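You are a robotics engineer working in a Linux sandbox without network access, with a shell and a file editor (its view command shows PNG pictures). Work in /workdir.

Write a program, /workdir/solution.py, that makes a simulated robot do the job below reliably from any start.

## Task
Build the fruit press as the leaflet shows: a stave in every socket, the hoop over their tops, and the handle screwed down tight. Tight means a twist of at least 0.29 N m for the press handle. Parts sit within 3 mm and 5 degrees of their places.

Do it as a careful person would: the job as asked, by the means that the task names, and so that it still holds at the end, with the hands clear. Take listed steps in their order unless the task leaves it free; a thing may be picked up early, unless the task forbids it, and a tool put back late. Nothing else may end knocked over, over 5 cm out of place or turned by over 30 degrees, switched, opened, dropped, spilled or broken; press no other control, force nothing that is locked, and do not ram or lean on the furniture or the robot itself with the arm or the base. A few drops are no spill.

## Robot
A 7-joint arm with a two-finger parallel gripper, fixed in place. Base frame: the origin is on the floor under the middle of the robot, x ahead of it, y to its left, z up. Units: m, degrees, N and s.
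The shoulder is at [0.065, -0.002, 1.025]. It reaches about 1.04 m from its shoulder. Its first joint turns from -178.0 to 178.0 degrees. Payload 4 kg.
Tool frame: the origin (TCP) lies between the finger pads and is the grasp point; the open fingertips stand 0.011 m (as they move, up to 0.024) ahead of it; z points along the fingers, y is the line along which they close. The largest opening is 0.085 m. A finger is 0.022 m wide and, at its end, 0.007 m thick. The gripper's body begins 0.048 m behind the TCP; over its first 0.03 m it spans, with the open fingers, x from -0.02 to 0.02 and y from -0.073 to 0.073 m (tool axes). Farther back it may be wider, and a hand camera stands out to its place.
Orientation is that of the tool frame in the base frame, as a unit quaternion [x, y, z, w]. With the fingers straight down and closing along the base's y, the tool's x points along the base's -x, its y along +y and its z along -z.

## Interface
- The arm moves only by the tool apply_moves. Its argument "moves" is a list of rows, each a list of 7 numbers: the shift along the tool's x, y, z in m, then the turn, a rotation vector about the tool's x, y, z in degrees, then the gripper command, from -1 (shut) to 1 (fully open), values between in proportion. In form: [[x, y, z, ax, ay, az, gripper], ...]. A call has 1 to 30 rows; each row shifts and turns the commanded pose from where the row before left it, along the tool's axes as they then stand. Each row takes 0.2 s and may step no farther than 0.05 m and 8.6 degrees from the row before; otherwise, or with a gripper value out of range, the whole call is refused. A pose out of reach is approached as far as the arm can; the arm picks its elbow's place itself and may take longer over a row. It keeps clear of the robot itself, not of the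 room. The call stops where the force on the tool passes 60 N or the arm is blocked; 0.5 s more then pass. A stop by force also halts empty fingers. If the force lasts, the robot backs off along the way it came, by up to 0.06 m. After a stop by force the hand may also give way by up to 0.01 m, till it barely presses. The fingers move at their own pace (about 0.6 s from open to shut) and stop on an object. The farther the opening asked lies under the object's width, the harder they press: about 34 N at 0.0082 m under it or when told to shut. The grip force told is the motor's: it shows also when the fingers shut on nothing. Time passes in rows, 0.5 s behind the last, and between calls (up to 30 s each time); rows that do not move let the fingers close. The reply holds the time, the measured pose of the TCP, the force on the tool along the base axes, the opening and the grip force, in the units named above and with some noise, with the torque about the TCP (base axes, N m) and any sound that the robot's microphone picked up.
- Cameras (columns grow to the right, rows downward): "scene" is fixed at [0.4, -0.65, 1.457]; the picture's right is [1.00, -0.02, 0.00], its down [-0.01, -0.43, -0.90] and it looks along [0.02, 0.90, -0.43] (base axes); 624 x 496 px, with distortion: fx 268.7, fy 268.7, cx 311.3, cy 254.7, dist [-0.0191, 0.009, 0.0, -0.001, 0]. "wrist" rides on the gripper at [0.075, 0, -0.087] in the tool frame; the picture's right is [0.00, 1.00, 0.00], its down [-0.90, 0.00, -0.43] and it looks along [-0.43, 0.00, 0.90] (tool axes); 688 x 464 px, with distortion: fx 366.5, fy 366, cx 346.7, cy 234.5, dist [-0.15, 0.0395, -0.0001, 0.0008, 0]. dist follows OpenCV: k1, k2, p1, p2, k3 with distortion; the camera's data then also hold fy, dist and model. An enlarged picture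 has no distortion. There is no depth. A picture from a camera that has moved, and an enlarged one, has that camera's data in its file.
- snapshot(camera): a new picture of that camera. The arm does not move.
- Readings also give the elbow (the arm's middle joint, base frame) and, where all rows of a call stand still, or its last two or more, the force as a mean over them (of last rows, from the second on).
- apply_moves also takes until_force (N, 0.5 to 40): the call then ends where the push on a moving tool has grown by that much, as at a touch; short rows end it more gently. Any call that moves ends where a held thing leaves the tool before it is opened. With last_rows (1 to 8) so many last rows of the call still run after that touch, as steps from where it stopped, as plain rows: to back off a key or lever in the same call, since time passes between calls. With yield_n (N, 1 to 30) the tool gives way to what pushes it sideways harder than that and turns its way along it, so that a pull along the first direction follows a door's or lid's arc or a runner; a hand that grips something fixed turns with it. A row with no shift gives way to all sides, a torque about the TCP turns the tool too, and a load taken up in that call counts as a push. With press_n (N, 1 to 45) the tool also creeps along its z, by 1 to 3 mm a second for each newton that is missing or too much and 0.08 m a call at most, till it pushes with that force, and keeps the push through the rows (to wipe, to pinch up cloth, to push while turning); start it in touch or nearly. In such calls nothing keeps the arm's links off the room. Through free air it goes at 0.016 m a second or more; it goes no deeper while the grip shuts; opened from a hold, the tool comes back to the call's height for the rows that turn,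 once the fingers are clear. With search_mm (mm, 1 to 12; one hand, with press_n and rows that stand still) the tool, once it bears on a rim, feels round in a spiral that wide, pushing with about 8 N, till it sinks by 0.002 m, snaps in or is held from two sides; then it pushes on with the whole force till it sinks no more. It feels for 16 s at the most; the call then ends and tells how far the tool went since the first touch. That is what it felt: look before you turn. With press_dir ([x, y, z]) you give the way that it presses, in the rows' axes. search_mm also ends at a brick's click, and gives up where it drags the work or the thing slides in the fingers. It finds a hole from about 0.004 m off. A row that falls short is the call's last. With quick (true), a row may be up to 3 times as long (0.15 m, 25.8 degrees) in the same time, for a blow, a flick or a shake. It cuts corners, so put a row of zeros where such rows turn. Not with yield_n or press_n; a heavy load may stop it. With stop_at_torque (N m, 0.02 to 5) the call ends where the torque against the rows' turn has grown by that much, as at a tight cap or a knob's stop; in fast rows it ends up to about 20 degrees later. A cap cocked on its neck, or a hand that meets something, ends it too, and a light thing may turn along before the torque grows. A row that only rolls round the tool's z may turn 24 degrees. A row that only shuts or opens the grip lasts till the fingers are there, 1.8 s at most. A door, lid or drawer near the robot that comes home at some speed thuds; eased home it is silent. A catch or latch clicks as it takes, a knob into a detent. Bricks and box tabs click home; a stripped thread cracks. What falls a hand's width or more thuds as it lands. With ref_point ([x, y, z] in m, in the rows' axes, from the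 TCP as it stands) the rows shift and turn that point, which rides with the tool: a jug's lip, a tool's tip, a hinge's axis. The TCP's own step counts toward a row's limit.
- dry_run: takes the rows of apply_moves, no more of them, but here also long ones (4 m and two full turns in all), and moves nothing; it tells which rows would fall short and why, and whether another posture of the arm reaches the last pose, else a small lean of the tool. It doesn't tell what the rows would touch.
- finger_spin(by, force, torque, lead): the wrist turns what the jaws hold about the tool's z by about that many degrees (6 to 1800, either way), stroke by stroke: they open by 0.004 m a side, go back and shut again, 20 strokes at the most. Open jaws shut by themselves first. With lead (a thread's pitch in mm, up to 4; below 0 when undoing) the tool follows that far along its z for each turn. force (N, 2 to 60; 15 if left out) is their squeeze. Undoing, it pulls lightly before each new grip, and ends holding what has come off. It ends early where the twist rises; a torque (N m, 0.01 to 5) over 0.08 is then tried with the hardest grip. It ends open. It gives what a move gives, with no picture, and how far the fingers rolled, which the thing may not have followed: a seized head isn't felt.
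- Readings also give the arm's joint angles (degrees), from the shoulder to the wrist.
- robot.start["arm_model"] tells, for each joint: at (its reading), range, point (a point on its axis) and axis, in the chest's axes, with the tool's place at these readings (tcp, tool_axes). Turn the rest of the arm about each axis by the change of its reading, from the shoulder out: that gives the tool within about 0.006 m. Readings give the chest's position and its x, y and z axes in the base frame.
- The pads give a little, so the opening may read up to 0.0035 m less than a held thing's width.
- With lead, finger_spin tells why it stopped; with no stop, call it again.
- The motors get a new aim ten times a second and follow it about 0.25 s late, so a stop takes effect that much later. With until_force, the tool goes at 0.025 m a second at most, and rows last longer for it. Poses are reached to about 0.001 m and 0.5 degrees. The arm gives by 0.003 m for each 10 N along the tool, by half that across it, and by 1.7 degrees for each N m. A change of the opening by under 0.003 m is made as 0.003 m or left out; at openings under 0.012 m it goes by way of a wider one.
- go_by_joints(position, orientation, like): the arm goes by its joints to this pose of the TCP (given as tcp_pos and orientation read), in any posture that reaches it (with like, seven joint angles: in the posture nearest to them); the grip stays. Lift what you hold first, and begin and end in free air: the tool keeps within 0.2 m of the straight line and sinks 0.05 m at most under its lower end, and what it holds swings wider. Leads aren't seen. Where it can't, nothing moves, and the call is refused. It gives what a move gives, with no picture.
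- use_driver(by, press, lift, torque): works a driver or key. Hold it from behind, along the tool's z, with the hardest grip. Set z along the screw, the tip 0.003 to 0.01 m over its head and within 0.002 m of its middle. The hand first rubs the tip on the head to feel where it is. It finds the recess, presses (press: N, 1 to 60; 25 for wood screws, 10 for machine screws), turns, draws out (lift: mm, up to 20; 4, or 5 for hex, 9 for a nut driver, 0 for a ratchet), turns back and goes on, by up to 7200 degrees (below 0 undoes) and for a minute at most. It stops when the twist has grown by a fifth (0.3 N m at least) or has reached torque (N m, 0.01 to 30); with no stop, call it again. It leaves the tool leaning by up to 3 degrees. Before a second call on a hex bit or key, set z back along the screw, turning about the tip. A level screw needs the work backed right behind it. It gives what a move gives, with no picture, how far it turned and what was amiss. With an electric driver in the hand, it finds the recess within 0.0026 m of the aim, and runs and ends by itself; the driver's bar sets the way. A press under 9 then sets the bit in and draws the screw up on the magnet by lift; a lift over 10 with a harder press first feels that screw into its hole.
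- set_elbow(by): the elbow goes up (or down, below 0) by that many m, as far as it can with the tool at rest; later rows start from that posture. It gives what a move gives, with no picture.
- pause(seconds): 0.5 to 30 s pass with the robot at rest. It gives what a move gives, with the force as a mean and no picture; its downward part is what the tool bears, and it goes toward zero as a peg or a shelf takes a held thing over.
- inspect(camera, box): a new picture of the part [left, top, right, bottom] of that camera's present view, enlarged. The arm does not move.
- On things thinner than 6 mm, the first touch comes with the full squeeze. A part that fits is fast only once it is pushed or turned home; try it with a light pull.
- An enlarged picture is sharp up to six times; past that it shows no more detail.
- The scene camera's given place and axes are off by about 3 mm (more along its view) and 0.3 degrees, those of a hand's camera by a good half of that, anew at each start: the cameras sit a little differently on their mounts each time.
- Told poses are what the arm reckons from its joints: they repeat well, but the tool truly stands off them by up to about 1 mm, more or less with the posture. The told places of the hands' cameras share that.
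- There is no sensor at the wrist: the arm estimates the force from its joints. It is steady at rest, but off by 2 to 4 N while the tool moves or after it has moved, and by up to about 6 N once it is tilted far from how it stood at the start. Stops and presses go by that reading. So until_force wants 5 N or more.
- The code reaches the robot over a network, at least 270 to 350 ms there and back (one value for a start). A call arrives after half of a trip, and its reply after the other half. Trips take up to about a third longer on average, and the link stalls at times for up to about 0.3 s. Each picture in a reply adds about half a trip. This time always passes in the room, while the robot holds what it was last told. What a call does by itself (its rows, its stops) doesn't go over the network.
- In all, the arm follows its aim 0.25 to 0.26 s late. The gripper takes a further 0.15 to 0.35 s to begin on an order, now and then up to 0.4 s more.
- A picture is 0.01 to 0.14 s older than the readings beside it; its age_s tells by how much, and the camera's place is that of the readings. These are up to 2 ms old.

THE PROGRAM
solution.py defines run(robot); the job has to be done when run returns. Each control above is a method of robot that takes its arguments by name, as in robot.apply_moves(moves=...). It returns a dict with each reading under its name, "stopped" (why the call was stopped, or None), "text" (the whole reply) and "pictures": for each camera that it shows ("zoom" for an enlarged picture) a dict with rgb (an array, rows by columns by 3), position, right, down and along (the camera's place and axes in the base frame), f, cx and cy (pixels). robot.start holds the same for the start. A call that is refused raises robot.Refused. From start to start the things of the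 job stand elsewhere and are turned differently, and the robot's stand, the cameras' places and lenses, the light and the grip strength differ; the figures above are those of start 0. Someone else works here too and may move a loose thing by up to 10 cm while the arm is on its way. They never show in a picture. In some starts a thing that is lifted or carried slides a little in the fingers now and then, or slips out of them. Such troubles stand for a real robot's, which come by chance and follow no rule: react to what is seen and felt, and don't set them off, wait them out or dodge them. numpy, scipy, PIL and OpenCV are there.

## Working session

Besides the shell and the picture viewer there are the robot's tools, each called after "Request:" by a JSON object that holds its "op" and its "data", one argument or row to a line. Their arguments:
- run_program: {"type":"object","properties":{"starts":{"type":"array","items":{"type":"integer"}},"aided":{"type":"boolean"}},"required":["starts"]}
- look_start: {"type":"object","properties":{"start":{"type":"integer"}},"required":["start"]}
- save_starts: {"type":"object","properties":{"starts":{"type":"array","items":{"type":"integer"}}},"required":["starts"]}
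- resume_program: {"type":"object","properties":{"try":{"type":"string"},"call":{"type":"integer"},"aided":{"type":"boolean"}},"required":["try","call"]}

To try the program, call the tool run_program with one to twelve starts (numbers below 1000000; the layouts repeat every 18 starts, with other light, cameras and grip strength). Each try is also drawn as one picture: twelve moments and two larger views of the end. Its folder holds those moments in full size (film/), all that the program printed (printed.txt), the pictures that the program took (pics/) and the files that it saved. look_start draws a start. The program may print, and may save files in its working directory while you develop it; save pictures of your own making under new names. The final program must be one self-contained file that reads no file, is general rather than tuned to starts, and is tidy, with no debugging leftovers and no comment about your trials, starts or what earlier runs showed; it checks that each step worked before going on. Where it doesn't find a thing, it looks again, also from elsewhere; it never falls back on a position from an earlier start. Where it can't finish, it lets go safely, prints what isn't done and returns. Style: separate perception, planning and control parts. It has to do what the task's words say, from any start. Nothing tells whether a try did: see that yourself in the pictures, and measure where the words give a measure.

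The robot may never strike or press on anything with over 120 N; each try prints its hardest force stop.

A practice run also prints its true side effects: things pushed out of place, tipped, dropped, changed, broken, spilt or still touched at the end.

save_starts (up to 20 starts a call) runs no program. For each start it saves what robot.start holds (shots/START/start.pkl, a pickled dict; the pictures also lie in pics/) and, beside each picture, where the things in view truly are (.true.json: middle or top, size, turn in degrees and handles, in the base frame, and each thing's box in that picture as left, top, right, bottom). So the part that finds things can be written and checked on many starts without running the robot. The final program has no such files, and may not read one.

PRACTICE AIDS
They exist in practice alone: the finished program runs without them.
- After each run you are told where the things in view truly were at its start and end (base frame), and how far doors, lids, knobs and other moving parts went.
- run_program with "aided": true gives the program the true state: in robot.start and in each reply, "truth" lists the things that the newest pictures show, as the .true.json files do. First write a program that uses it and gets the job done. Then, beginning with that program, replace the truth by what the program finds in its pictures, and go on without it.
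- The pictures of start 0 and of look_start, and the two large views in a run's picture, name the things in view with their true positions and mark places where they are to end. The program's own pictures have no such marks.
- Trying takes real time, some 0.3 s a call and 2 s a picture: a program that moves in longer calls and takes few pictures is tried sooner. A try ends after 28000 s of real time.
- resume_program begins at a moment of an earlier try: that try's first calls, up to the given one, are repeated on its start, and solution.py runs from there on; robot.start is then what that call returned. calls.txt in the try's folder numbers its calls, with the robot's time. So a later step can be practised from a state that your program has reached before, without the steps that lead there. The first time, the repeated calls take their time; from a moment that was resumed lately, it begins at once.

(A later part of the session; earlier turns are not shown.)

```bash
cd /workdir && sed -n 1,400p src/2_perception.py
```

```text
# =====================================================================================
# Perception
# =====================================================================================

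def told_camera(picture):
    return rigid(pose(picture["position"], np.stack([picture["right"], picture["down"], picture["along"]], 1)))


class View:
    """A picture with its camera. mount corrects the camera's told place (mm) and axes (degrees)."""
    COLOURS = ("wood", "red", "light")

    def __init__(self, picture, white=np.ones(3), mount=np.zeros(6), tool=None, gap=None):
        self.picture, self.white, self.tool, self.gap = picture, white, tool, gap
        self.size = picture["rgb"].shape[:2]
        self.focal = np.array([picture["f"], picture.get("fy") or picture["f"]])
        self.centre = np.array([picture["cx"], picture["cy"]])
        dist = picture.get("dist")
        self.dist = np.zeros(5) if dist is None else np.asarray(dist, float)
        self._channels, self._slopes = {}, None
        self.remount(mount)

    def remount(self, mount):
        camera = told_camera(self.picture) @ pose(mount[:3] * MM, turn(mount[3:]))
        self.place, self.axes = camera[:3, 3], camera[:3, :3]

    def _ideal(self, points):
        local = (np.asarray(points) - self.place) @ self.axes
        return local[..., :2] / np.maximum(local[..., 2:], 0.004)

    def _to_pixels(self, xy):
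        k1, k2, p1, p2, k3 = self.dist
        x, y = xy[..., 0], xy[..., 1]
        r2 = np.minimum(x * x + y * y, 2.5)
        gain = 1 + r2 * (k1 + r2 * (k2 + r2 * k3))
        return np.stack([x * gain + 2 * p1 * x * y + p2 * (r2 + 2 * x * x),
                         y * gain + 2 * p2 * x * y + p1 * (r2 + 2 * y * y)], -1) * self.focal + self.centre

    def project(self, points):
        return self._to_pixels(self._ideal(points))

    def on_level(self, pixels, height):
        """Where the rays through pixels meet the level plane at height."""
        pixels = np.asarray(pixels, float)
        xy = (pixels - self.centre) / self.focal
        for _ in range(12):
            xy = xy + (pixels - self._to_pixels(xy)) / self.focal
        rays = np.concatenate([xy, np.ones_like(xy[..., :1])], -1) @ self.axes.T
        return self.place + rays * (height - self.place[2]) / np.minimum(rays[..., 2:], -0.02)

    def scale(self, point):
        """Pixels per m at a point."""
        return self.focal[0] / max((point - self.place) @ self.axes[:, 2], 0.02)

    def sample(self, image, pixels, outside=0.0):
        return map_coordinates(image, [pixels[..., 1], pixels[..., 0]], output=np.float32, order=1, cval=outside)

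    def channel(self, name):
        """An image that is high on things of the named colour."""
        if not self._channels:
            rgb = cv2.GaussianBlur(self.picture["rgb"].astype(np.float32), (0, 0), 0.7)
            r, g, b = np.moveaxis(rgb / self.white.astype(np.float32), -1, 0)
            light = np.log((r + g + b) / 3 + 8)
            self._channels = {"wood": (np.minimum(g, r) - b) / (g + b + 24), "red": (r - g) / (r + g + 16),
                              "light": light * 0.3, "dark": np.log(np.maximum(r, g) + 8) * -0.3,
                              "paint": r / 400}
        return self._channels[name]

    def contrast(self, pixels, normals):
        """How sharply the picture changes along the normals, per pixel."""
        if self._slopes is None:
            self._slopes = [np.gradient(cv2.GaussianBlur(self.channel(name), (0, 0), 1.0)) for name in self.COLOURS]
        return np.linalg.norm([self.sample(across, pixels) * normals[..., 0] + self.sample(down, pixels) * normals[..., 1]
                               for down, across in self._slopes], axis=0)

    def colour_mask(self, colour):
        wood, red = self.channel("wood"), self.channel("red")
        if colour == "wood":
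            return (wood > 0.11) & (red > 0.03) & (red < wood + 0.13)
        if colour == "red":
            return (red > 0.17) & (red > wood + 0.13)
        dark = self.channel("dark")
        small = cv2.resize(dark, None, fx=0.25, fy=0.25, interpolation=cv2.INTER_AREA)
        width = int(self.focal[0] * 0.08) | 1
        around = cv2.morphologyEx(small, cv2.MORPH_OPEN, np.ones((width, width), np.uint8))
        return (dark - cv2.resize(around, self.size[::-1]) > 0.135) & (abs(red) < 0.09) & (abs(wood) < 0.09)

    def hull(self, vertices):
        """Indices of the vertices on a convex piece's outline, in order."""
        return cv2.convexHull(self._ideal(vertices).astype(np.float32), returnPoints=False)[:, 0]

    def cover(self, pieces, grow=0):
        """The pixels that convex pieces cover."""
        mask = np.zeros(self.size, np.uint8)
        steps = np.linspace(0, 1, 6, endpoint=False)[None, :, None]
        for piece in pieces:
            if ((piece - self.place) @ self.axes[:, 2]).max() > 0.02:
                xy = self._ideal(piece)[self.hull(piece)]
                xy = (xy[:, None] + steps * (np.roll(xy, -1, 0) - xy)[:, None]).reshape(-1, 2)
                cv2.fillPoly(mask, [np.round(self._to_pixels(xy) * 4).astype(np.int32)], 1, shift=2)
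        return cv2.dilate(mask, np.ones((2 * grow + 1,) * 2, np.uint8)) if grow else mask

    def hidden(self, pieces=()):
        """The pixels taken by the hand and by the given pieces."""
        hand = [] if self.tool is None else [apply(self.tool, piece) for piece in hand_in_sight(self.gap)]
        return self.cover(hand + list(pieces), grow=2)

    def box_around(self, points, border=8):
        pixels = self.project(points)
        low = np.clip(pixels.min(0) - border, 0, np.array(self.size[::-1]) - 40)
        high = np.clip(pixels.max(0) + border, low + 40, self.size[::-1])
        return [int(v) for v in (*low, *high)]


def white_balance(picture, pixels=None):
    """The colour cast, from the picture's nearly grey pixels (or from those among the given ones)."""
    rgb = cv2.blur(picture["rgb"].astype(np.float32), (5, 5))
    if pixels is not None:
        pixels = pixels[((pixels >= 0) & (pixels < rgb.shape[1::-1])).all(1)].astype(int)
        rgb = rgb[pixels[:, 1], pixels[:, 0]]
    rgb = rgb.reshape(-1, 3)
    grey = rgb[(rgb.min(1) > np.maximum(50, 0.72 * rgb.max(1))) & (rgb.max(1) < 245)]
    return np.median(grey / grey.mean(1, keepdims=True), 0) if len(grey) > 50 else np.ones(3)


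@dataclass
class Edges:
    """Model points, and the pixels and normals of the picture's edges that they were matched with."""
    points: np.ndarray
    pixels: np.ndarray
    normals: np.ndarray
    sought: int

    def misfit(self, view, frame):
        return ((view.project(apply(frame, self.points)) - self.pixels) * self.normals).sum(1)


def find_edges(view, channel, frame, points, normals, reach, hidden):
    """Looks along each image normal, up to reach pixels either way, for where the channel falls.

    With no channel, any change of colour or brightness counts.
    """
    pixels = view.project(apply(frame, points))
    steps = np.arange(-np.ceil(reach) - 2, np.ceil(reach) + 2.1, 0.5)
    lines = pixels[:, None] + steps[None, :, None] * normals[:, None]
    along = normals[:, None, ::-1] * [1, -1]
    values = [sum(view.sample(view.channel(name), lines + s * along) for s in (-1.5, 0, 1.5)) / 3
              for name in ([channel] if channel else View.COLOURS)]
    slopes = gaussian_filter1d(values, 2.0, order=1, axis=2)
    blind = gaussian_filter1d(view.sample(hidden, lines, outside=1.0), 1.5, axis=1) > 0.05
    fall = np.where(blind, 0, -slopes[0] if channel else np.linalg.norm(slopes, axis=0))
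    peaks = (fall[:, 1:-1] >= fall[:, :-2]) & (fall[:, 1:-1] > fall[:, 2:]) & ~blind[:, :-2] & ~blind[:, 2:]
    merit = np.where(peaks, fall[:, 1:-1], 0) / (1 + (steps[1:-1] / (reach + 2)) ** 2)
    rows, best = np.arange(len(points)), merit.argmax(1) + 1
    a, b, c = fall[rows, best - 1], fall[rows, best], fall[rows, best + 1]
    offset = steps[best] + 0.25 * np.clip((a - c) / np.minimum(a - 2 * b + c, -1e-9), -1, 1)
    in_sight = ~blind[:, len(steps) // 2]
    good = in_sight & (merit.max(1) > 0.004)
    return Edges(points[good], (pixels + offset[:, None] * normals)[good], normals[good], int(in_sight.sum()))


def level_normals(view, frame, points, outward):
    """Image normals of level edges whose low side lies toward outward (in the model's frame)."""
    pixels = view.project(apply(frame, points))
    along = view.project(apply(frame, points + np.cross(outward, Z) * 1e-4)) - pixels
    normals = unit(along[:, ::-1] * [1, -1])
    side = ((view.project(apply(frame, points + outward * 1e-4)) - pixels) * normals).sum(1)
    return normals * np.where(side < 0, -1, 1)[:, None]


def outline(view, kind, frame):
    """Model points on a part's outline as the camera sees it, with outward image normals."""
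    points, normals = [], []
    placed = [apply(frame, piece) for piece in kind.pieces]
    for i, piece in enumerate(kind.pieces):
        order = view.hull(placed[i])
        order = np.append(order, order[0])
        run = np.append(0, np.cumsum(np.linalg.norm(np.diff(view.project(placed[i][order]), axis=0), axis=1) + 1e-9))
        count = int(np.clip(run[-1] / 3, 24, 240))
        at = (np.arange(count) + 0.5) / count * run[-1]
        k = np.searchsorted(run, at) - 1
        edge = piece[order[k + 1]] - piece[order[k]]
        found = piece[order[k]] + edge * ((at - run[k]) / (run[k + 1] - run[k]))[:, None]
        pixels = view.project(apply(frame, found))
        along = view.project(apply(frame, found + unit(edge) * 1e-4)) - pixels
        keep = np.ones(count, bool)
        if len(placed) > 1:
            keep = view.sample(view.cover(placed[:i] + placed[i + 1:], grow=1), pixels) < 0.5
        points.append(found[keep])
        normals.append(unit(along[:, ::-1] * [1, -1])[keep])
    if kind is HOOP:
        inward = -circle(1.0, 0.0, 120)
        wall_seen = ((apply(inverse(frame), view.place) + inward * kind.bore) * inward).sum(1) > 0
        points.append(-inward * kind.bore + np.outer(np.where(wall_seen, HOOP_LIP, kind.height), Z))
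        normals.append(level_normals(view, frame, points[-1], inward))
    return np.vstack(points), np.vstack(normals)


def solve(misfit, x, spread, tolerance):
    """Robust least squares from x; spread is how far each unknown is expected to be from zero."""
    prior = 1 / np.asarray(spread, float) ** 2
    for _ in range(2):
        errors = misfit(x)
        slopes = np.stack([(misfit(x + e * 0.01) - errors) / 0.01 for e in np.eye(len(x))], 1)
        step = np.zeros(len(x))
        for widen in (4, 2, 1, 1, 1):
            weight = 1 / (1 + ((errors + slopes @ step) / (tolerance * widen)) ** 2) ** 2 / 4
            normal = slopes.T @ (slopes * weight[:, None]) + np.diag(prior)
            step = -np.linalg.solve(normal, slopes.T @ (weight * errors) + prior * x)
        x = x + step
    return x


def narrowing(first, last=2.5):
    """Search widths in pixels, halving from first to last."""
    return np.geomspace(max(first, last), last, 2 + int(np.log2(max(first / last, 1))))


def fit_outline(view, kind, pose_of, spread, reach, hidden):
    """Fits the unknowns of a part's pose to its outline. Gives the pose and the share that matches.

    A last unknown takes up the pixel or so by which blur swells a bright part.
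    """
    x = np.zeros(len(spread) + 1)
    scale = view.scale(apply(pose_of(x), kind.middle))
    for pixels in narrowing(reach * scale):
        frame = pose_of(x)
        edges = find_edges(view, kind.colour, frame, *outline(view, kind, frame), pixels, hidden)
        if len(edges.points) < 10:
            return frame, 0.0
        x = solve(lambda v: edges.misfit(view, pose_of(v)) + v[-1], x, (*spread, 0.3), pixels / 2)
    close = abs(edges.misfit(view, pose_of(x)) + np.clip(x[-1], -1.2, 1.2)) < max(1.2, 0.0006 * scale)
    return pose_of(x), close.sum() / edges.sought


def slid(frame, middle):
    """Poses got by sliding (mm) and turning (degrees) a thing on its level support."""
    return lambda x: shifted(turned_about(middle, Z * x[2]) @ frame, np.array([x[0], x[1], 0]) * MM)


def blobs(mask, least):
    """Each connected patch of a mask as its filled picture and its border pixels."""
    mask = cv2.morphologyEx(mask.astype(np.uint8), cv2.MORPH_OPEN, np.ones((3, 3), np.uint8))
    for border in cv2.findContours(mask, cv2.RETR_EXTERNAL, cv2.CHAIN_APPROX_NONE)[0]:
        if cv2.contourArea(border) >= least:
            yield cv2.drawContours(np.zeros_like(mask), [border], -1, 1, -1), border[:, 0]


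def footprint(view, border, height):
    """Middle, length, width and bearing of the rectangle round a patch, taken to lie at height."""
    (x, y), (a, b), angle = cv2.minAreaRect((view.on_level(border, height)[:, :2] / MM).astype(np.float32))
    return np.array([x * MM, y * MM, height]), max(a, b) * MM, min(a, b) * MM, angle + (90 if b > a else 0)


# ------------------------------------------------------------------ the pan and the leaflet

@lru_cache(maxsize=None)
def pan_edges():
    """Points on the sharp edges of sockets, ring and rim, each with the way to its darker side."""
    points, outward = [], []
    for index in range(SOCKETS):
        frame = shifted(socket_pose(index), Z * (RING_TOP - PAN_FLOOR))
        for s in (-1, 1):
            for u in (-0.35, -0.12, 0.12, 0.35):
                points.append(apply(frame, [u * SOCKET_WIDTH, s * SOCKET_THICK / 2, 0]))
                outward.append(-s * frame[:3, 1])
            for u in (-0.25, 0.0, 0.25):
                points.append(apply(frame, [s * SOCKET_WIDTH / 2, u * SOCKET_THICK, 0]))
                outward.append(-s * frame[:3, 0])
    rays = circle(1.0, 0.0, 90)
    return (np.vstack([points, circle(RING_RADIUS, RING_TOP, 90), circle(RIM_INNER, RIM_TOP, 90)]),
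            np.vstack([outward, rays, -rays]))


def spot_pan(view):
    """The rough middle of the pan's rim, from the largest round red patch and its apparent size."""
    best = None
    red = cv2.morphologyEx(view.colour_mask("red").astype(np.uint8), cv2.MORPH_CLOSE, np.ones((3, 3), np.uint8))
    for patch, border in blobs(red, 300):
        rays = unit(view.on_level(border, view.place[2] - 1.0) - view.place)
        sight = unit(rays.mean(0))
        across = rays @ unit(np.cross(sight, Z + X * 1e-6))
        middle = view.place + sight * 2 * PAN_RADIUS / np.ptp(across)
        _, length, width, _ = footprint(view, border, middle[2])
        if width > 0.15 and length < 0.32 and np.hypot(*middle[:2]) < 1.1 and 0.5 < middle[2] < 1.0:
            if best is None or patch.sum() > best[0]:
                best = patch.sum(), middle
    return None if best is None else best[1]


def match_pan(view, frame, reach, hidden):
    points, outward = pan_edges()
    return find_edges(view, "paint", frame, points, level_normals(view, frame, points, outward), reach, hidden)


def moved_pan(frame, x):
    return pose(frame[:3, 3] + x[:3] * MM, turn(Z * x[3]) @ frame[:3, :3])


def fit_pan(view, frame, reach=0.003, in_front=(), spread=(5, 5, 0.3, 2)):
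    """Refines the pan's pose in one picture. Gives it, the share of edges that match and their number."""
    x = np.zeros(4)
    hidden = view.hidden(in_front)
    for pixels in narrowing(reach * view.scale(frame[:3, 3])):
        edges = match_pan(view, moved_pan(frame, x), pixels, hidden)
        if len(edges.points) < 20:
            return frame, 0.0, 0
        x = solve(lambda v: edges.misfit(view, moved_pan(frame, v)), x, spread, pixels / 2)
    close = int((abs(edges.misfit(view, moved_pan(frame, x))) < 1.3).sum())
    return moved_pan(frame, x), close / edges.sought, close


def wood_in_place(view, parts, in_front):
    """Whether a picture shows wood where the wooden ones of the parts should be."""
    drawn = view.cover([piece for t in parts if t.kind.colour == "wood" for piece in t.pieces()])
    hidden = view.hidden(in_front + [piece for t in parts if t.kind.colour != "wood" for piece in t.pieces()])
    seen = (cv2.erode(drawn, np.ones((3, 3), np.uint8)) > 0) & (hidden == 0)
    log("  wood", seen.sum(), seen.sum() and view.colour_mask("wood")[seen].mean().round(2))  #DEV
    return seen.sum() > 1500 and view.colour_mask("wood")[seen].mean() > 0.8


def find_pan(view, known=None):
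    """The pan's pose, but for whole socket steps of turn, from a close picture; or None."""
    if known is not None:
        frame, share, _ = fit_pan(view, known, 0.008, spread=(10, 10, 10, 5))
        if share > 0.7:
            return frame
    middle = spot_pan(view)
    if middle is None:
        return None
    fits = [fit_pan(view, pose(middle - Z * depth, turn(Z * yaw)), 0.008, spread=(30, 30, 30, 10))
            for yaw in np.arange(0, 360 / SOCKETS, 5) for depth in (RIM_TOP, PAN_FLOOR)]
    frame, share, _ = max(fits, key=lambda fit: fit[2])
    return frame if share > 0.7 else None


def calibrate(views, frame):
    """The hand camera's mounting error and the pan's pose, from pictures taken from several sides."""
    x = np.zeros(10 + 6 * len(views))
    spread = np.r_[10, 10, 10, 5, [1.5] * 3, [0.15] * 3, ([0.15] * 3 + [0.04] * 3) * len(views)] * 1.5

    def misfit(v, matches):
        errors = []
        for view, edges, wobble in zip(views, matches, v[10:].reshape(-1, 6)):
            view.remount(v[4:10] + wobble)
            errors.append(edges.misfit(view, moved_pan(frame, v)))
        return np.concatenate(errors)

    own = [fit_pan(view, frame, 0.006, spread=(10, 10, 10, 5))[0] for view in views]
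    matches = [match_pan(view, seen, 3, view.hidden()) for view, seen in zip(views, own)]
    for tolerance in (20, 5, 1.2):
        x = solve(lambda v: misfit(v, matches), x, spread, tolerance)
    return x[4:10], moved_pan(frame, x)


def face_spout(views, frame, in_front=()):
    """Turns the pan's pose by whole socket steps so that its x points away from the steel spout."""
    angles = np.arange(SOCKETS) * 360 / SOCKETS
    scores = []
    for view in views:
        hidden, row = view.hidden([*(apply(frame, piece) for piece in PAN_PIECES), *in_front]), []
        for angle in angles:
            local = [[[-r, s, 0.036] for r in np.linspace(0.103, 0.116, 8)]
                     for s in (-0.011, -0.003, -0.0015, 0.0, 0.0015, 0.003, 0.011)]
            pixels = view.project(apply(frame @ pose(rotation=turn(Z * angle)), local))
            seen = (view.sample(hidden, pixels, outside=1.0) < 0.5).all(0)
            grey = np.maximum(view.sample(view.channel("wood"), pixels), view.sample(view.channel("red"), pixels)) < 0.1
            light = view.sample(view.channel("light"), pixels)
            gleam = (light[1:-1].max(0) - light[[0, -1]].max(0)) * grey[3]
            row.append(gleam[seen].sum())
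        scores.append(row)
    return frame @ pose(rotation=turn(Z * angles[np.sum(scores, 0).argmax()]))


LEAFLET_WIDTH, LEAFLET_DEPTH, LEAFLET_HEIGHT = 0.42, 0.17, 0.265


def find_leaflet(views, pan):
    """The pose of the leaflet's foot, a long pale edge behind the pan; its x points to the back."""
    away = bearing(pan[:3, 3])
    angles, depths = away + np.arange(-56, 57, 2.0), np.arange(0.09, 0.32, 0.005)
    sides = np.arange(-0.42, 0.421, 0.01)
    ahead, left = direction(angles)[:, None, None], direction(angles + 90)[:, None, None]
    points = pan[:3, 3] + ahead * depths[:, None, None] + left * sides[:, None]
    total, count = np.zeros(points.shape[:3]), np.zeros(points.shape[:3])
    for view in views:
        hidden = view.hidden([apply(pan, piece) for piece in PAN_PIECES]) | view.colour_mask("wood")
        near, far = view.project(points - ahead * 0.007), view.project(points + ahead * 0.007)
        seen = view.sample(hidden, near, 1.0) + view.sample(hidden, far, 1.0) < 0.1
        rise = view.sample(view.channel("light"), far) - view.sample(view.channel("light"), near)
        total += seen * (np.clip(rise, 0, 0.08) - 0.03)
        count += seen
    span = int(LEAFLET_WIDTH / 0.01)
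    running = np.cumsum(total / np.maximum(count, 1), axis=2)
    score = (running[..., span:] - running[..., :-span]) / span
    a, d, s = np.unravel_index(score.argmax(), score.shape)
    return pose(points[a, d, s + span // 2], turn(Z * angles[a])) if score.max() > 0.012 else None


# ------------------------------------------------------------------ loose parts
```

```bash
cd /workdir && sed -n '401,$p' src/2_perception.py
```

```text
def resting(kind, rotation, middle, table):
    """The pose of a part that lies on the table with its middle over the given point."""
    frame = pose(middle - rotation @ kind.middle, rotation)
    return shifted(frame, Z * (table - min(apply(frame, piece)[:, 2].min() for piece in kind.pieces)))


def guesses(view, colour, border, table):
    """The parts and poses that could account for a patch, judged by its size; the likelier ones first."""
    def lying(kind, height, rotation):
        middle, _, _, angle = footprint(view, border, table + height / 2)
        return kind, resting(kind, turn(Z * angle) @ rotation, middle, table)

    _, length, width, _ = footprint(view, border, table + 0.012)
    upright, on_side = np.eye(3), turn(Y * 90)
    if colour == "red" and 0.085 < length < 0.14 and 0.022 < width < 0.06:
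        yield lying(HANDLE, 0.034, upright)
    if colour != "wood":
        return
    if 0.09 < length < 0.15 and 0.009 < width < 0.042:
        yield lying(STAVE, STAVE_THICK, on_side @ turn(Z * 90))
        yield lying(STAVE, STAVE_WIDTH, on_side)
    if 0.092 < length < 0.135 and 0.07 < width:
        yield lying(PLATE, 0.014, upright)
    if 0.045 < length < 0.105 and 0.036 < width < 0.068:
        yield lying(BLOCK, BLOCK_HEIGHT, upright)
    if 0.027 < length < 0.052 and 0.025 < width < 0.04:
        yield lying(COLLAR, COLLAR_HEIGHT, upright)


def sighting(view, kind, frame, hidden, reach):
    """Fits a guessed part to the picture; gives it as a Thing, and the share of its outline that matches."""
    middle = apply(frame, kind.middle)
    spread = (30, 30, 30 if kind in (STAVE, HANDLE) or lean(frame) > 45 else 0.01)
    frame, share = fit_outline(view, kind, slid(frame, middle), spread, reach, hidden)
    sight = view.place - middle
    return Thing(kind, frame, float(sight @ sight / sight[2] / max(share, 0.01))), share


def find_hoop(view, table, hidden):
    """The dark ring of the hoop's size in a picture, or None."""
    step, top = 0.003, table + HOOP_HEIGHT
    axis = np.arange(-0.6, 0.6, step)
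    grid = np.stack([*np.meshgrid(axis + view.place[0], axis + view.place[1]), np.full((len(axis),) * 2, top)], -1)
    pixels = view.project(grid)
    seen = 1 - view.sample(hidden, pixels, outside=1.0)
    dark = view.sample(view.colour_mask("dark").astype(np.uint8), pixels)
    radius = np.hypot(*np.mgrid[-34:35, -34:35]) * step
    band = ((radius > HOOP_INNER + step) & (radius < HOOP_OUTER - step)).astype(np.float32)
    rest = ((radius < HOOP_INNER - 0.016) | ((radius > HOOP_OUTER + 0.016) & (radius < 0.1))).astype(np.float32)
    score = cv2.filter2D(dark * seen, -1, band / band.sum() - rest / rest.sum())
    if score.max() < 0.45:
        return None
    middle = grid[np.unravel_index(score.argmax(), score.shape)]
    thing, share = sighting(view, HOOP, pose(middle - Z * HOOP_HEIGHT), hidden, 0.012)
    return thing if share > 0.6 else None


def find_things(view, table, hidden):
    """The loose parts that lie on the table in plain sight."""
    things = []
    for colour in ("wood", "red"):
        for patch, border in blobs(view.colour_mask(colour) & (hidden == 0), 80):
            best = None
            for kind, frame in guesses(view, colour, border, table):
                thing, share = sighting(view, kind, frame, hidden, 0.008)
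                drawn = view.cover(thing.pieces()) & (hidden == 0)
                overlap = (drawn & patch).sum() / (drawn | patch).sum()
                if share > 0.6 and overlap > 0.75 and (best is None or share + overlap > best[0] + 0.12):
                    best = share + overlap, thing
            if best:
                cut_off = view.sample(hidden, view.project(np.vstack(best[1].pieces())), outside=1.0).mean()
                best[1].doubt *= 1 + 4 * cut_off
                things.append(best[1])
    hoop = find_hoop(view, table, hidden)
    return things + [hoop] if hoop else things



# ------------------------------------------------------------------ the part in the hand

def sharp_edges(view, kind, frame):
    """A part's outline and the visible edges within it, with their image normals."""
    eye = apply(inverse(frame), view.place)
    rays = circle(1.0, 0.0, 60)
    points, outward = np.zeros((0, 3)), np.zeros((0, 3))
    if 0 < kind.bore < 0.01:
        bevel = 0.002 if kind is BLOCK else 0.001
        top, bottom = rays * kind.bore + Z * (kind.height - bevel), rays * kind.bore + Z * bevel
        passing = bottom + (eye - bottom) * (top[0, 2] - bevel) / (eye[2] - bevel)
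        through = np.linalg.norm(passing[:, :2], axis=1) < kind.bore - 0.001
        points, outward = np.vstack([top, bottom[through]]), np.vstack([rays, rays[through]])
    if kind is PLATE:
        points = np.vstack([points, rays * (PLATE_HUB_RADIUS - 0.0005) + Z * (kind.height - 0.0005)])
        outward = np.vstack([outward, rays])
    border, normals = outline(view, kind, frame)
    return np.vstack([border, points]), np.vstack([normals, level_normals(view, frame, points, outward)])


def fit_hold(view, held, search=True):
    """The held part's pose in the tool frame, and the share of its edges that match.

    It can only have slid over the pads, likeliest downward, or turned between them.
    """
    kind, hidden = held.kind, view.hidden()
    pads = Z * (fingertip(view.gap) - 0.01)
    down = unit(-view.tool[2, :3] * [1, 0, 1])
    spread = (2, 0.5, 2, 2, 3, 2) if kind is HOOP else (2, 0.5, 2, 0.5, 3, 0.5)
    sags = np.outer((0, 2, 4, 6, 8) if kind is HOOP else 0, unit(np.cross(held.middle * Y, down)))
    wood = (view.channel("wood") > 0.05).astype(np.uint8)

    def pose_of(x):
        return view.tool @ shifted(turned_about(pads, x[3:]) @ held.frame, x[:3] * MM)

    def telling(pixels, normals):
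        return (1 - view.sample(hidden, pixels, outside=1.0)) * (0.15 + abs(normals[:, 1]))

    def refined(start):
        x = np.zeros(6)
        for reach in (3 if kind is STAVE else 2, 1):
            frame = pose_of(start + x)
            edges = find_edges(view, None, frame, *sharp_edges(view, kind, frame), reach, hidden)
            if len(edges.points) < 15:
                return start, 0.0
            x = solve(lambda v: edges.misfit(view, pose_of(start + v)), x, spread, (reach + 1) / 2)
        frame = pose_of(start + x)
        points, normals = sharp_edges(view, kind, frame)
        close = abs(edges.misfit(view, frame)) < 1.2
        if kind is STAVE:
            close &= view.sample(wood, edges.pixels - 4 * edges.normals) > 0.5
        sought = telling(view.project(apply(frame, points)), normals).sum()
        return start + x, telling(edges.pixels, edges.normals)[close].sum() / sought

    def merit(fit):
        x, share = fit
        sunk = max(x[:3] @ down, 0)
        return share - 0.015 * np.sqrt(sunk) - 0.03 * np.sqrt(abs(x - np.r_[down * sunk, 0, 0, 0]).sum())

    def best_starts(slides, angles, count):
        starts = []
        for angle in angles:
            frame = pose_of(np.r_[0, 0, 0, 0, angle, 0])
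            points, normals = sharp_edges(view, kind, frame)
            pixels = view.project(apply(frame, points) + (slides @ view.tool[:3, :3].T * MM)[:, None])
            weight, contrast = telling(pixels, normals), view.contrast(pixels, normals)
            if kind is STAVE:
                contrast *= view.sample(wood, pixels - 4 * normals)
            score = (weight * contrast / (contrast + 0.012)).sum(1) / (weight.sum(1) + 3)
            starts.append((score.max(), np.r_[slides[score.argmax()], 0, angle, 0]))
        return [x for _, x in sorted(starts, key=lambda start: -start[0])[:count]]

    fits = [refined(np.zeros(6))]
    if search:
        fits += [refined(np.r_[down * sunk, sag]) for sunk in range(2, 16, 2) for sag in sags]
    if search and max(fits, key=merit)[1] < 0.8:
        sight = unit(pads - CAMERA_PLACE)
        slides = np.array([np.cross(Y, sight) * across + sight * deep
                           for across in np.arange(-12, 12.1, 0.5) for deep in np.arange(-9, 12.1, 1.5)])
        fits += map(refined, best_starts(slides, np.arange(-20, 20.1, 0.5 if kind is STAVE else 2.0), 6))
    x, share = max(fits, key=merit)
    return inverse(view.tool) @ pose_of(x), share
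```

```bash
cd /workdir && cat src/3_planning.py src/4_control.py
```

```text
# =====================================================================================
# Planning
# =====================================================================================

def same_part(a, b):
    """Whether two sightings are of one kind and take up the same room."""
    if a.kind is not b.kind:
        return False
    core = np.outer(np.linspace(0.05, 0.95, 10), Z * STAVE_LENGTH) if a.kind is STAVE else [a.kind.middle]
    return part_solids(b.kind, b.frame)[0].distance(apply(a.frame, core)).min() < 0.002


class World:
    """What is known of the table: the pan, the leaflet, loose parts and parts that are built in."""

    def __init__(self, pan):
        self.pan = pan
        self.leaflet = None
        self.loose = []
        self.built = []
        self.area = None

    @property
    def table(self):
        return self.pan[2, 3]

    def press_parts(self):
        return [Thing(t.kind, self.pan @ t.frame) for t in self.built]

    def built_pieces(self):
        return self.press_pieces()[len(PAN_PIECES):]

    def press_pieces(self, pan=None):
        """The convex pieces of pan, spindle and built-in parts, with the pan where it is or at another pose."""
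        pieces = list(PAN_PIECES) + [piece for t in self.built for piece in t.pieces()]
        return [apply(self.pan if pan is None else pan, piece) for piece in pieces]

    def stack_height(self):
        return PAN_FLOOR + sum(t.kind.height for t in self.built if t.kind in (PLATE, BLOCK, COLLAR))

    def of_kind(self, kind):
        """The loose parts of a kind: the surest sightings, and no more of them than are left."""
        left = kind.count - sum(t.kind is kind for t in self.built)
        return sorted((t for t in self.loose if t.kind is kind), key=lambda t: t.doubt)[:left]

    def forget(self, thing):
        self.loose = [t for t in self.loose if not same_part(t, thing)]

    def on_table(self, point):
        """How far a point lies inside the part of the table where things were seen."""
        return cv2.pointPolygonTest(self.area, (float(point[0]), float(point[1])), True)

    def note_area(self):
        self.loose = [t for kind in KINDS for t in self.of_kind(kind)]
        points = [piece for t in self.loose for piece in t.pieces()] + [apply(self.pan, PAN_PIECES[0])]
        self.area = cv2.convexHull(np.vstack(points)[:, :2].astype(np.float32))

    def plausible(self, thing):
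        if apart(thing.frame, self.pan) > 0.75:
            return False
        if self.area is not None and self.on_table(thing.middle) < (-0.2 if thing.doubt < 1.0 else 0.0):
            return False
        if self.leaflet is None:
            return True
        x, y, _ = apply(inverse(self.leaflet), thing.middle)
        return x < 0 or (abs(y) > LEAFLET_WIDTH / 2 and x < 0.3)

    def take_in(self, view, hidden, things):
        """Adds what a picture shows, and forgets what it shows to be gone."""
        def gone(old):
            drawn = view.cover(old.pieces()) > 0
            seen = drawn & (hidden == 0)
            if seen.sum() < max(150, 0.5 * drawn.sum()) or view.sample(drawn, view.project(old.middle[None]))[0] < 1:
                return False
            return view.colour_mask(old.kind.colour)[seen].mean() < (0.15 if old.kind is HOOP else 0.4)

        kept = [old for old in self.loose if not gone(old)]
        for new in filter(self.plausible, things):
            twins = [old for old in kept if same_part(old, new) or (old.kind is new.kind and new.kind.count == 1)]
            better = [old for old in twins if old.doubt < 0.7 * new.doubt and same_part(old, new)]
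            kept = [old for old in kept if old not in twins] + (better[:1] or [new])
        self.loose = kept


class Kinematics:
    """The arm's joints, and its postures with the elbow straight up."""

    def __init__(self, start):
        model = start["arm_model"]
        points = np.array(model["point"]) + start["chest position"]
        self.shoulder = np.array([points[0, 0], points[0, 1], points[1, 2]])
        self.upper = np.linalg.norm(points[3] - points[1])
        self.fore = np.linalg.norm(points[5] - points[3])
        self.hand = np.linalg.norm(np.array(model["tcp"]) - model["point"][5])
        limits = np.array(model["range"])
        self.low = limits[:, 0] + [10, 10, 10, 10, 15, 6, 12]
        self.high = limits[:, 1] - [10, 10, 10, 6, 15, 6, 12]

    def chain(self, q):
        """The tool's pose and the elbow's place at the joint angles q."""
        axes = turn(Z * q[0]) @ turn(Y * q[1])
        elbow = self.shoulder + axes[:, 2] * self.upper
        axes = axes @ turn(-Z * q[2]) @ turn(Y * q[3])
        wrist = elbow + axes[:, 2] * self.fore
        axes = axes @ turn(-Z * q[4]) @ turn(Y * q[5]) @ turn(Z * (180 - q[6]))
        return pose(wrist + axes[:, 2] * self.hand, axes), elbow

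    def postures(self, tool):
        """The joint angles, within their limits, that bring the tool to a pose."""
        wrist = tool[:3, 3] - self.hand * tool[:3, 2] - self.shoulder
        out = np.hypot(*wrist[:2])
        cosine = (wrist @ wrist - self.upper ** 2 - self.fore ** 2) / (2 * self.upper * self.fore)
        if abs(cosine) > 1 or out < 0.2:
            return []
        bend = np.arccos(cosine)
        pitch = np.arctan2(out, wrist[2]) - np.arctan2(self.fore * np.sin(bend), self.upper + self.fore * cosine)
        arm = [bearing(wrist), np.degrees(pitch), 0.0, np.degrees(bend)]
        m = (turn(Z * arm[0]) @ turn(Y * (arm[1] + arm[3]))).T @ tool[:3, :3] @ turn(Z * 180)
        a, b, c = np.degrees([-np.arctan2(m[1, 2], m[0, 2]), np.arccos(np.clip(m[2, 2], -1, 1)),
                              -np.arctan2(m[2, 1], -m[2, 0])])
        both = np.array([arm + [a, b, c], arm + [wrap(a + 180), -b, wrap(c + 180)]])
        return [q for q in both if b > 12 and (q > self.low).all() and (q < self.high).all()]

    def follow(self, q, tools):
        """The postures along a row of tool poses, from q on without a jump; or None."""
        track = []
        for tool in tools:
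            q = min(self.postures(tool), key=lambda option: abs(option - q).max(), default=None)
            if q is None or (track and abs(q - track[-1]).max() > 50):
                return None
            track.append(q)
        return track

    @staticmethod
    def strain(q):
        """Grows as a posture nears the robot's back, a stretched arm, a straight wrist or a joint's end."""
        over = [2 * (abs(q[0]) - 78), 35 - q[3], q[3] - 125, (abs(q[4]) - 80) / 2,
                30 - abs(q[5]), abs(q[5]) - 100, (abs(q[6]) - 130) / 2]
        return float(np.sum(np.maximum(over, 0) ** 2)) / 400

    @staticmethod
    def effort(a, b):
        return float(np.linalg.norm((a - b) * [1, 1, 0.5, 1, 0.5, 0.5, 0.4])) / 100


@lru_cache(maxsize=None)
def skin(kind):
    """Points about 6 mm apart on a part's surface; with no kind, on the pan's."""
    def tube(inner, outer, low, high):
        rings = [(r, z) for r in spaced(inner, outer) for z in (low, high)]
        rings += [(outer, z) for z in spaced(low, high)[1:-1]]
        return [circle(r, z, max(1, int(r / MM))) for r, z in rings]

    def spaced(low, high):
        return np.linspace(low, high, 2 + int((high - low) / 0.0065))

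    if kind is None:
        return np.vstack(tube(0.09, PAN_RADIUS, 0.03, RIM_TOP) + tube(0.055, RING_RADIUS, RING_TOP, RING_TOP)
                         + tube(0, SPINDLE_RADIUS, PAN_FLOOR, SPINDLE_TOP)
                         + [circle(PAN_RADIUS, 0.012, 90), corners((-0.123, -0.005, 0.02), (-0.11, 0.005, 0.042))])
    if kind in (STAVE, HANDLE):
        low, high = np.vstack(kind.pieces).min(0), np.vstack(kind.pieces).max(0)
        return np.array(list(itertools.product(*map(spaced, low, high))))
    if kind is PLATE:
        return np.vstack(tube(0.02, kind.radius, 0, 0.014) + tube(kind.bore, 0.02, 0.014, kind.height))
    return np.vstack(tube(kind.bore, kind.radius, 0, kind.height))


class Obstacles:
    """Everything that the hand has to keep clear of, as points."""
    AMPLE = 0.04

    def __init__(self, world, but=None):
        self.table, self.leaflet = world.table, world.leaflet
        things = [t for t in world.loose if t is not but] + world.press_parts()
        clouds = [apply(world.pan, skin(None))] + [apply(t.frame, skin(t.kind)) for t in things]
        if world.leaflet is not None:
            half = LEAFLET_WIDTH / 2 + 0.02
            sheet = [(u * LEAFLET_DEPTH - 0.015, y, u * (LEAFLET_HEIGHT + 0.015))
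                     for u in np.linspace(0, 1, 20) for y in np.linspace(-half, half, 28)]
            clouds.append(apply(world.leaflet, sheet))
        self.points = np.vstack(clouds)
        self.tall = self.points[self.points[:, 2] > self.table + 0.12]

    def room(self, tool, solids):
        """The least distance from solids that ride with the tool to any thing."""
        if self.leaflet is not None:
            if apply(inverse(self.leaflet) @ tool, [[0, 0, -0.31], [0.05, 0, -0.1]])[:, 0].max() > LEAFLET_DEPTH:
                return -1.0
        extent = solid_vertices(solids)[0]
        local = (self.points - tool[:3, 3]) @ tool[:3, :3]
        local = local[((local > extent.min(0) - self.AMPLE) & (local < extent.max(0) + self.AMPLE)).all(1)]
        return min([self.AMPLE] + [solid.distance(local).min() for solid in solids if len(local)])

    def headroom(self, tool, solids):
        """The height of the solids over the table."""
        vertices, margins = solid_vertices(solids)
        return (vertices @ tool[2, :3] - margins).min() + tool[2, 3] - self.table

    def forearm_room(self, elbow, wrist):
        along = np.clip((self.tall - elbow) @ (wrist - elbow) / np.sum((wrist - elbow) ** 2), 0, 1)
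        return np.linalg.norm(self.tall - elbow - np.outer(along, wrist - elbow), axis=1).min() - 0.06


@lru_cache(maxsize=64)
def solid_vertices(solids):
    vertices = [solid.vertices() for solid in solids]
    return np.vstack(vertices), np.concatenate([np.full(len(v), s.margin) for v, s in zip(vertices, solids)])


@dataclass
class Approach:
    """A tool pose to work at, the pose from which it is reached in a straight line, and that one's posture."""
    tool: np.ndarray
    entry: np.ndarray
    q: np.ndarray
    cost: float
    opening: float = 0.0


def pinch(point, heading, tilt, width, floor):
    """The tool pose whose pads meet over point, with the fingers' lowest corner at the height floor."""
    axes, inset = attitude(heading, tilt), 0.010
    rise = inset * np.cos(np.radians(tilt)) + PAD_HALF_WIDTH * abs(np.sin(np.radians(tilt)))
    return pose(np.array([point[0], point[1], floor + rise]) - axes[:, 2] * (fingertip(width) - inset), axes)


class Planner:
    """Chooses grasps, places, viewpoints and the ways between them."""
    HEADINGS = np.arange(-180, 180, 15.0)
    ANY_TILT = {tilt: abs(tilt) / 40 for tilt in (0, 15, -15, 30, -30, 45, 60, 70)}

    def __init__(self, kinematics, world):
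        self.kin, self.world = kinematics, world
        self.barred = []

    def allowed(self, q):
        """Whether a posture is unlike all those that the robot has refused to go to."""
        return all(self.kin.effort(q, other) > 0.12 for other in self.barred)

    # ---- choosing among tool poses

    def choose(self, options, q, obstacles, load=(), least=0.002):
        """The best of (tool, entry, opening, cost) options that is within reach and clear, or None."""
        ranked = []
        for tool, entry, opening, cost in options:
            line = [entry] + [shifted(tool, Z * (entry - tool)[2, 3] * s) for s in (0.7, 0.3, 0)]
            for start in filter(self.allowed, self.kin.postures(entry)):
                track = self.kin.follow(start, line)
                if track:
                    total = cost + self.kin.effort(q, start) + max(map(self.kin.strain, track))
                    ranked.append((Approach(tool, entry, start, total, opening), line))
        best = None
        for option, line in sorted(ranked, key=lambda pair: pair[0].cost):
            if best is not None and option.cost >= best.cost:
                break
            hand = hand_solids(option.opening)
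            room = min(obstacles.room(tool, hand) for tool in line)
            if room < least or obstacles.headroom(option.tool, hand[8:]) < 0.003:
                continue
            if load and obstacles.room(option.entry, load) < 0.002:
                continue
            option.cost += (max(0.012 - room, 0) / 0.007) ** 2
            if best is None or option.cost < best.cost:
                best = option
        return best

    def viewpoint(self, target, distance, q, gap, held=None, headings=None, wanted_slant=0):
        """A pose from which the hand camera sees target, past what is held, at about that distance and slant."""
        options = []
        for heading in self.HEADINGS if headings is None else headings:
            for slant, far in itertools.product(range(wanted_slant - 10, 60, 10), (1.0, 0.85, 0.7)):
                axes = attitude(heading, slant + (7 if held else 17))
                camera = target - attitude(heading, slant)[:, 2] * distance * far
                tool = pose(camera - axes @ CAMERA_PLACE, axes)
                options.append((tool, tool, gap, ((slant - wanted_slant) / 25) ** 2 + 4 * (1 - far)))
        return self.choose(options, q, Obstacles(self.world), part_solids(held.kind, held.frame) if held else (), 0.025)

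    # ---- grasps

    def grasp(self, thing, tilts, q):
        """How to take a loose part; tilts maps each usable tilt of the hand to its cost."""
        options = [(tool, shifted(tool, Z * (0.035 + self._reach_down(thing, tool))), opening, cost)
                   for tool, opening, cost in self._grasps(thing, tilts)]
        return self.choose(options, q, Obstacles(self.world, but=thing), least=0.0015)

    @staticmethod
    def _reach_down(thing, tool):
        return np.vstack(thing.pieces())[:, 2].max() - tool[2, 3] + 0.024

    def _grasps(self, thing, tilts):
        kind, middle, table = thing.kind, thing.middle, self.world.table
        if kind is STAVE and lean(thing.frame) < 20:
            for side in (0, 180):
                heading = bearing(thing.frame[:3, 0]) + side
                yield pinch(middle, heading, 0, STAVE_THICK, table + STAVE_LENGTH - 0.017), 0.036, 0.0
        elif kind is STAVE:
            width = STAVE_WIDTH if abs(thing.frame[2, 1]) > 0.7 else STAVE_THICK
            for end, (tilt, cost), back, play in itertools.product(
                    (1, -1), tilts.items(), (0.022, 0.010, 0.034, 0.048), (0.014, 0.008)):
                along = thing.frame[:3, 2] * end
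                yield (pinch(middle - along * back, bearing(along), tilt, width, table + 0.002), width + play,
                       cost + 40 * abs(back - 0.022) + 80 * (0.014 - play))
        elif kind is HOOP:
            for heading, (tilt, cost), side in itertools.product(self.HEADINGS, tilts.items(), (90, -90)):
                wall = middle + direction(heading + side) * (HOOP_OUTER + HOOP_INNER) / 2
< truncated lines 307-310 >
...   headings = bearing(thing.frame[:3, 0]) + np.array([0, 180]) if kind is HANDLE else self.HEADINGS
            for heading, (tilt, cost), play in itertools.product(headings, tilts.items(), (0.018, 0.010)):
                yield (pinch(middle, heading, tilt, kind.grip_width, floor), kind.grip_width + play,
                       cost + 60 * (0.018 - play))

    def usable_tilts(self, kind, seat, rise, tilts, q):
        """Those of the tilts with which the hand can also bring a round part down to its seat, with their costs.

        A tilt that leaves the part no room to turn a little between the pads costs more.
        """
        sample = Thing(kind, pose(Z * self.world.table))

        def usable(tilt):
            tool, _, _ = next(self._grasps(sample, {tilt: 0.0}))
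            return self.placement(Thing(kind, inverse(tool) @ sample.frame), seat, Z * rise, self.HEADINGS, q)

        return {tilt: tilt / 40 + (0.0 if usable(tilt - 5) else 0.6) for tilt in tilts if usable(tilt)}

    # ---- places

    def placement(self, held, seat, offset, yaws, q, opening=None):
        """How to bring a held part onto its seat from that offset, turned by any of the yaws.

        A stave may lean toward the robot within its socket's play, which brings the far sockets within reach.
        """
        foot = seat[:3, 3]
        hinge = unit(np.cross(Z, self.kin.shoulder - foot))
        leans = ((0, 0), (0, 3), (1, 5), (2, 6), (2.5, 8)) if held.kind is STAVE else ((0, 0),)
        options = []
        for yaw, (seated, hovering) in itertools.product(yaws, leans):
            tool = seat @ pose(rotation=turn(Z * yaw)) @ inverse(held.frame)
            entry = shifted(turned_about(foot, hinge * hovering) @ tool, seat[:3, :3] @ offset)
            options.append((turned_about(foot, hinge * seated) @ tool, entry, opening or held.kind.grip_width + 0.012,
                            0.7 * seated + 0.03 * hovering))
        return self.choose(options, q, Obstacles(self.world), part_solids(held.kind, held.frame))

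    def free_spots(self, near, wanted, count=10):
        """Bare places on the table with their costs: near the given points, with the wanted room around."""
        obstacles = Obstacles(self.world)
        low, high = self.world.area[:, 0].min(0), self.world.area[:, 0].max(0)
        spots = []
        for x, y in itertools.product(np.arange(low[0], high[0], 0.03), np.arange(low[1], high[1], 0.03)):
            spot = np.array([x, y, self.world.table])
            inside, out = self.world.on_table(spot), np.linalg.norm((spot - self.kin.shoulder)[:2])
            if inside > 0.02 and 0.33 < out < 0.68:
                room = np.linalg.norm(obstacles.points[:, :2] - spot[:2], axis=1).min()
                way = sum(np.linalg.norm((spot - point)[:2]) for point in near)
                if room > 0.4 * wanted:
                    spots.append((2 * way + 4 * max(1 - room / wanted, 0) + 15 * max(0.08 - inside, 0), spot))
        chosen = []
        for cost, spot in sorted(spots, key=lambda pair: pair[0]):
            if len(chosen) < count and all(np.linalg.norm(spot - other) > 0.05 for _, other in chosen):
                chosen.append((cost, spot))
        return chosen

    def standing_place(self, held, q):
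        """Where and how to stand a held stave on its end, with little wood behind it for the camera."""
        here = self.kin.chain(q)[0][:3, 3]
        wood = np.array([t.middle for t in self.world.loose] + [self.world.pan[:3, 3]] * 4)
        options = []
        for (cost, spot), yaw in itertools.product(self.free_spots([here, self.world.pan[:3, 3]], 0.08), self.HEADINGS):
            tool = pose(spot, turn(Z * yaw)) @ inverse(held.frame)
            behind = (wood - spot) @ turn(Z * bearing(tool[:3, 2]))
            clutter = np.sum((behind[:, 0] > 0) & (abs(behind[:, 1]) < 0.07 + 0.15 * behind[:, 0]))
            options.append((tool, shifted(tool, Z * 0.025), 0.05, cost + 0.15 * clutter))
        return self.choose(options, q, Obstacles(self.world), part_solids(STAVE, held.frame), least=0.006)

    def handier_place(self, held, rotation, tilts, q):
        """Where to put a held part down, lying as it did, so that it can be taken with one of the tilts."""
        here, obstacles = self.kin.chain(q)[0][:3, 3], Obstacles(self.world)
        load = part_solids(held.kind, held.frame)
        options = []
        for (cost, spot), yaw in itertools.product(self.free_spots([here], 0.13), self.HEADINGS):
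            tool = resting(held.kind, turn(Z * yaw) @ rotation, spot, self.world.table) @ inverse(held.frame)
            if obstacles.room(tool, load) > 0.015:
                options.append((tool, shifted(tool, Z * 0.03), held.kind.grip_width + 0.014, cost))
        for _ in range(30):
            plan = self.choose(options, q, obstacles, load, least=0.004)
            if plan is None or self.grasp(Thing(held.kind, plan.tool @ held.frame), tilts, plan.q):
                return plan
            options = [option for option in options if option[0] is not plan.tool]
        return None

    # ---- ways

    def route(self, q, goal, solids, carrying=False):
        """Stops (tool pose, posture) that lead by straight joint moves from q to an Approach's entry; or None."""
        obstacles = Obstacles(self.world)
        stops = [(self.kin.chain(q)[0], q), (goal.entry, goal.q)]
        for share in (0, 1, 0.5):
            like = q + (goal.q - q) * share
            tool = self.kin.chain(like)[0]
            inward = unit((self.kin.shoulder - tool[:3, 3]) * [1, 1, 0])
            shifts = [Z * up + inward * back for up in (0.04, 0.09, 0.15, 0.22) for back in (0, 0.12)]
            shifts += [turn(Z * a) @ inward * 0.09 + Z * 0.018 for a in range(0, 360, 30)]
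            for via in (shifted(tool, shift) for shift in shifts):
                stops += [(via, track[0]) for track in [self.kin.follow(like, [via])] if track]
            for shoulder, elbow in ((12, 0), (24, 0), (15, 20), (30, 15)):
                raised = like - [0, shoulder, like[2], elbow, 0, 0, 0]
                if abs(raised[5]) > 15 and raised[3] > 25:
                    stops.append((self.kin.chain(raised)[0], raised))
        rooms = [self._room_at(obstacles, posture, solids) for _, posture in stops]
        lengths = np.array([[0.4 + self.kin.effort(qa, qb) + 2 * np.linalg.norm((a - b)[:3, 3])
                             for b, qb in stops] for a, qa in stops])
        for i, (tool, posture) in enumerate(stops[2:], 2):
            if rooms[i] < 0.012 or not self.allowed(posture):
                lengths[:, i] = np.inf
            elif carrying:
                lengths[:, i] += 30 * max(0.03 - self.world.on_table(tool[:3, 3]), 0)
        checked = set()
        for _ in range(400):
            path = shortest_path(lengths)
            if path is None:
                return None
            leg = next((leg for leg in zip(path, path[1:]) if leg not in checked), None)
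            if leg is None:
                return [stops[i] for i in path[1:]]
            checked.add(leg)
            if not self._leg_clear(obstacles, *(stops[i][1] for i in leg), *(rooms[i] for i in leg), solids):
                lengths[leg] = np.inf
        return None

    def _room_at(self, obstacles, q, solids):
        tool, elbow = self.kin.chain(q)
        return min(obstacles.room(tool, solids), obstacles.headroom(tool, solids),
                   obstacles.forearm_room(elbow, apply(tool, -Z * self.kin.hand)))

    def _leg_clear(self, obstacles, a, b, room_a, room_b, solids):
        count = 3 + int(self.kin.effort(a, b) * 70)
        shares = np.linspace(0, 1, count + 1)
        places = np.array([self.kin.chain(a + (b - a) * s)[0][:3, 3] for s in shares])
        for i in sorted(range(1, count), key=lambda k: k * 0.618 % 1):
            from_a, to_b = np.linalg.norm(places[i] - places[[0, -1]], axis=1)
            needed = min(0.022, room_a - 0.003 + 0.12 * from_a, room_b - 0.003 + 0.12 * to_b)
            if self._room_at(obstacles, a + (b - a) * shares[i], solids) < needed:
                return False
        return True


def shortest_path(lengths):
    """The shortest way from node 0 to node 1 through a matrix of lengths, or None."""
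    best = np.full(len(lengths), np.inf)
    best[0] = 0.0
    before = np.zeros(len(lengths), int)
    for _ in range(6):
        through = best[:, None] + lengths
        better = through.min(0) < best
        before[better], best[better] = through.argmin(0)[better], through.min(0)[better]
    if np.isinf(best[1]):
        return None
    path = [1]
    while path[0] != 0:
        path.insert(0, int(before[path[0]]))
    return path


# =====================================================================================
# Control
# =====================================================================================

class Setback(Exception):
    """A step did not work; it may be tried again."""


class Slipped(Setback):
    """The held part has left the fingers."""


class Arm:
    """Moves the arm and the gripper. Keeps the newest readings, and the commanded pose as aim."""
    ROW_TIME, ROW_TURN, ROWS = 0.2, 8.0, 30

    def __init__(self, robot):
        self.robot = robot
        self.reading = robot.start
        self.aim = self.tool
        self.opening = FULL_OPENING
        self.held_width = None

    @property
    def tool(self):
        return pose(self.reading["tcp_pos"], Rotation.from_quat(self.reading["orientation"]).as_matrix())

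    @property
    def q(self):
        return np.array(self.reading["joint angles"], float)

    @property
    def gap(self):
        return float(np.clip(self.reading["finger_gap"], 0, FULL_OPENING))

    @property
    def force(self):
        return np.array(self.reading.get("mean force") or self.reading["force"], float)

    @property
    def twist(self):
        return float(self.reading["moment"][2])

    def _note(self, reply, path):
        """Keeps a reply's readings and how far along path the call got; tells whether it was cut short."""
        self.reading, stopped = reply, bool(reply.get("stopped"))
        self.aim = min(path, key=lambda at: difference(at, self.tool)) if stopped else path[-1]
        if difference(self.aim, self.tool) > 0.015 or "now the measured" in reply["text"]:
            self.aim = self.tool
        if self.held_width is not None and (self.gap < self.held_width - 0.007 or "left the tool" in reply["text"]):
            self.held_width = None
            raise Slipped("the part slipped out of the fingers")
        return stopped

    def _run(self, targets, **options):
        """One row to each target. Rows are rounded as the robot takes them, so no error adds up."""
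        grip = float(np.clip(2 * self.opening / FULL_OPENING - 1, -1, 1))
        for first in range(0, len(targets), self.ROWS):
            rows, path = [], [self.aim]
            for target in targets[first:first + self.ROWS]:
                step = inverse(path[-1]) @ target
                shift, spin = step[:3, 3].round(4), turn_vector(step[:3, :3]).round(1)
                rows.append([*map(float, shift), *map(float, spin), grip])
                path += between(path[-1], path[-1] @ pose(shift, turn(spin)), 12)
            if self._note(self.robot.apply_moves(moves=rows, **options), path):
                return True
        return False

    def line(self, *goals, speed=0.12, **options):
        """Goes in straight lines through the goals; speed is one for all or one for each. True if stopped."""
        targets = []
        for start, goal, pace in zip((self.aim,) + goals, goals, np.broadcast_to(speed, len(goals))):
            step = inverse(start) @ goal
            count = max(np.linalg.norm(step[:3, 3]) / (pace * self.ROW_TIME),
                        np.linalg.norm(turn_vector(step[:3, :3])) / self.ROW_TURN, 1)
            targets += between(start, goal, int(np.ceil(count)))
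        return self._run(targets, **options)

    def rise(self, by, speed=0.12, **options):
        return self.line(shifted(self.aim, Z * by), speed=speed, **options)

    def hold_still(self, rows, **options):
        return self._run([self.aim] * rows, **options)

    def roll(self, angle, step, advance=0.0, axis=np.eye(4), **options):
        """Turns in steps about the z of a frame given in the tool's, advancing along it. True if stopped."""
        shares = np.linspace(0, 1, int(np.ceil(abs(angle) / step)) + 1)[1:]
        return self._run([self.aim @ axis @ pose(Z * advance * s, turn(Z * angle * s)) @ inverse(axis)
                          for s in shares], **options)

    def by_joints(self, tool, q):
        reply = self.robot.go_by_joints(
            position=tool[:3, 3].tolist(), orientation=Rotation.from_matrix(tool[:3, :3]).as_quat().tolist(),
            like=[float(v) for v in q])
        return self._note(reply, [tool])

    def feel_in(self, force):
        """Presses down on what the held part bears on, and feels round for the way in."""
        self.hold_still(2, press_n=force, search_mm=4, press_dir=(-self.aim[2, :3]).round(3).tolist())
        self.aim = pose(self.tool[:3, 3], self.aim[:3, :3])

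    def open(self, opening):
        self.held_width = None
        self.opening = min(opening, FULL_OPENING)
        for _ in range(3):
            self.hold_still(1)
            if abs(self.gap - self.opening) < 0.003:
                return

    def grip(self, width):
        """Shuts the fingers; tells whether they stopped on something of that width."""
        self.opening = 0.0
        self.hold_still(1)
        if self.gap > width + 0.002:
            self.hold_still(2)
        if not width - 0.005 < self.gap < width + 0.003:
            return False
        self.held_width = width
        return True


class Eyes:
    """Takes pictures and turns them into Views with the colour cast and the mounting error taken out."""

    def __init__(self, robot, arm):
        self.robot, self.arm = robot, arm
        self.white = white_balance(robot.start["pictures"]["wrist"])
        self.mount = np.zeros(6)
        self.tool_from_camera = []

    def _view(self, picture):
        camera = told_camera(picture)
        self.tool_from_camera.append(inverse(camera) @ self.arm.tool)
        tool = camera @ rigid(np.median(self.tool_from_camera, axis=0))
        return View(picture, self.white, self.mount, tool, self.arm.gap)

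    def wide(self):
        return self._view(self.robot.snapshot(camera="wrist")["pictures"]["wrist"])

    def enlarged(self, wide, points):
        """An enlarged picture of the place of the points in a wide picture from the same pose."""
        return self._view(self.robot.inspect(camera="wrist", box=wide.box_around(points))["pictures"]["zoom"])

    def scene(self):
        picture = self.robot.snapshot(camera="scene")["pictures"]["scene"]
        return View(picture, white_balance(picture))
```

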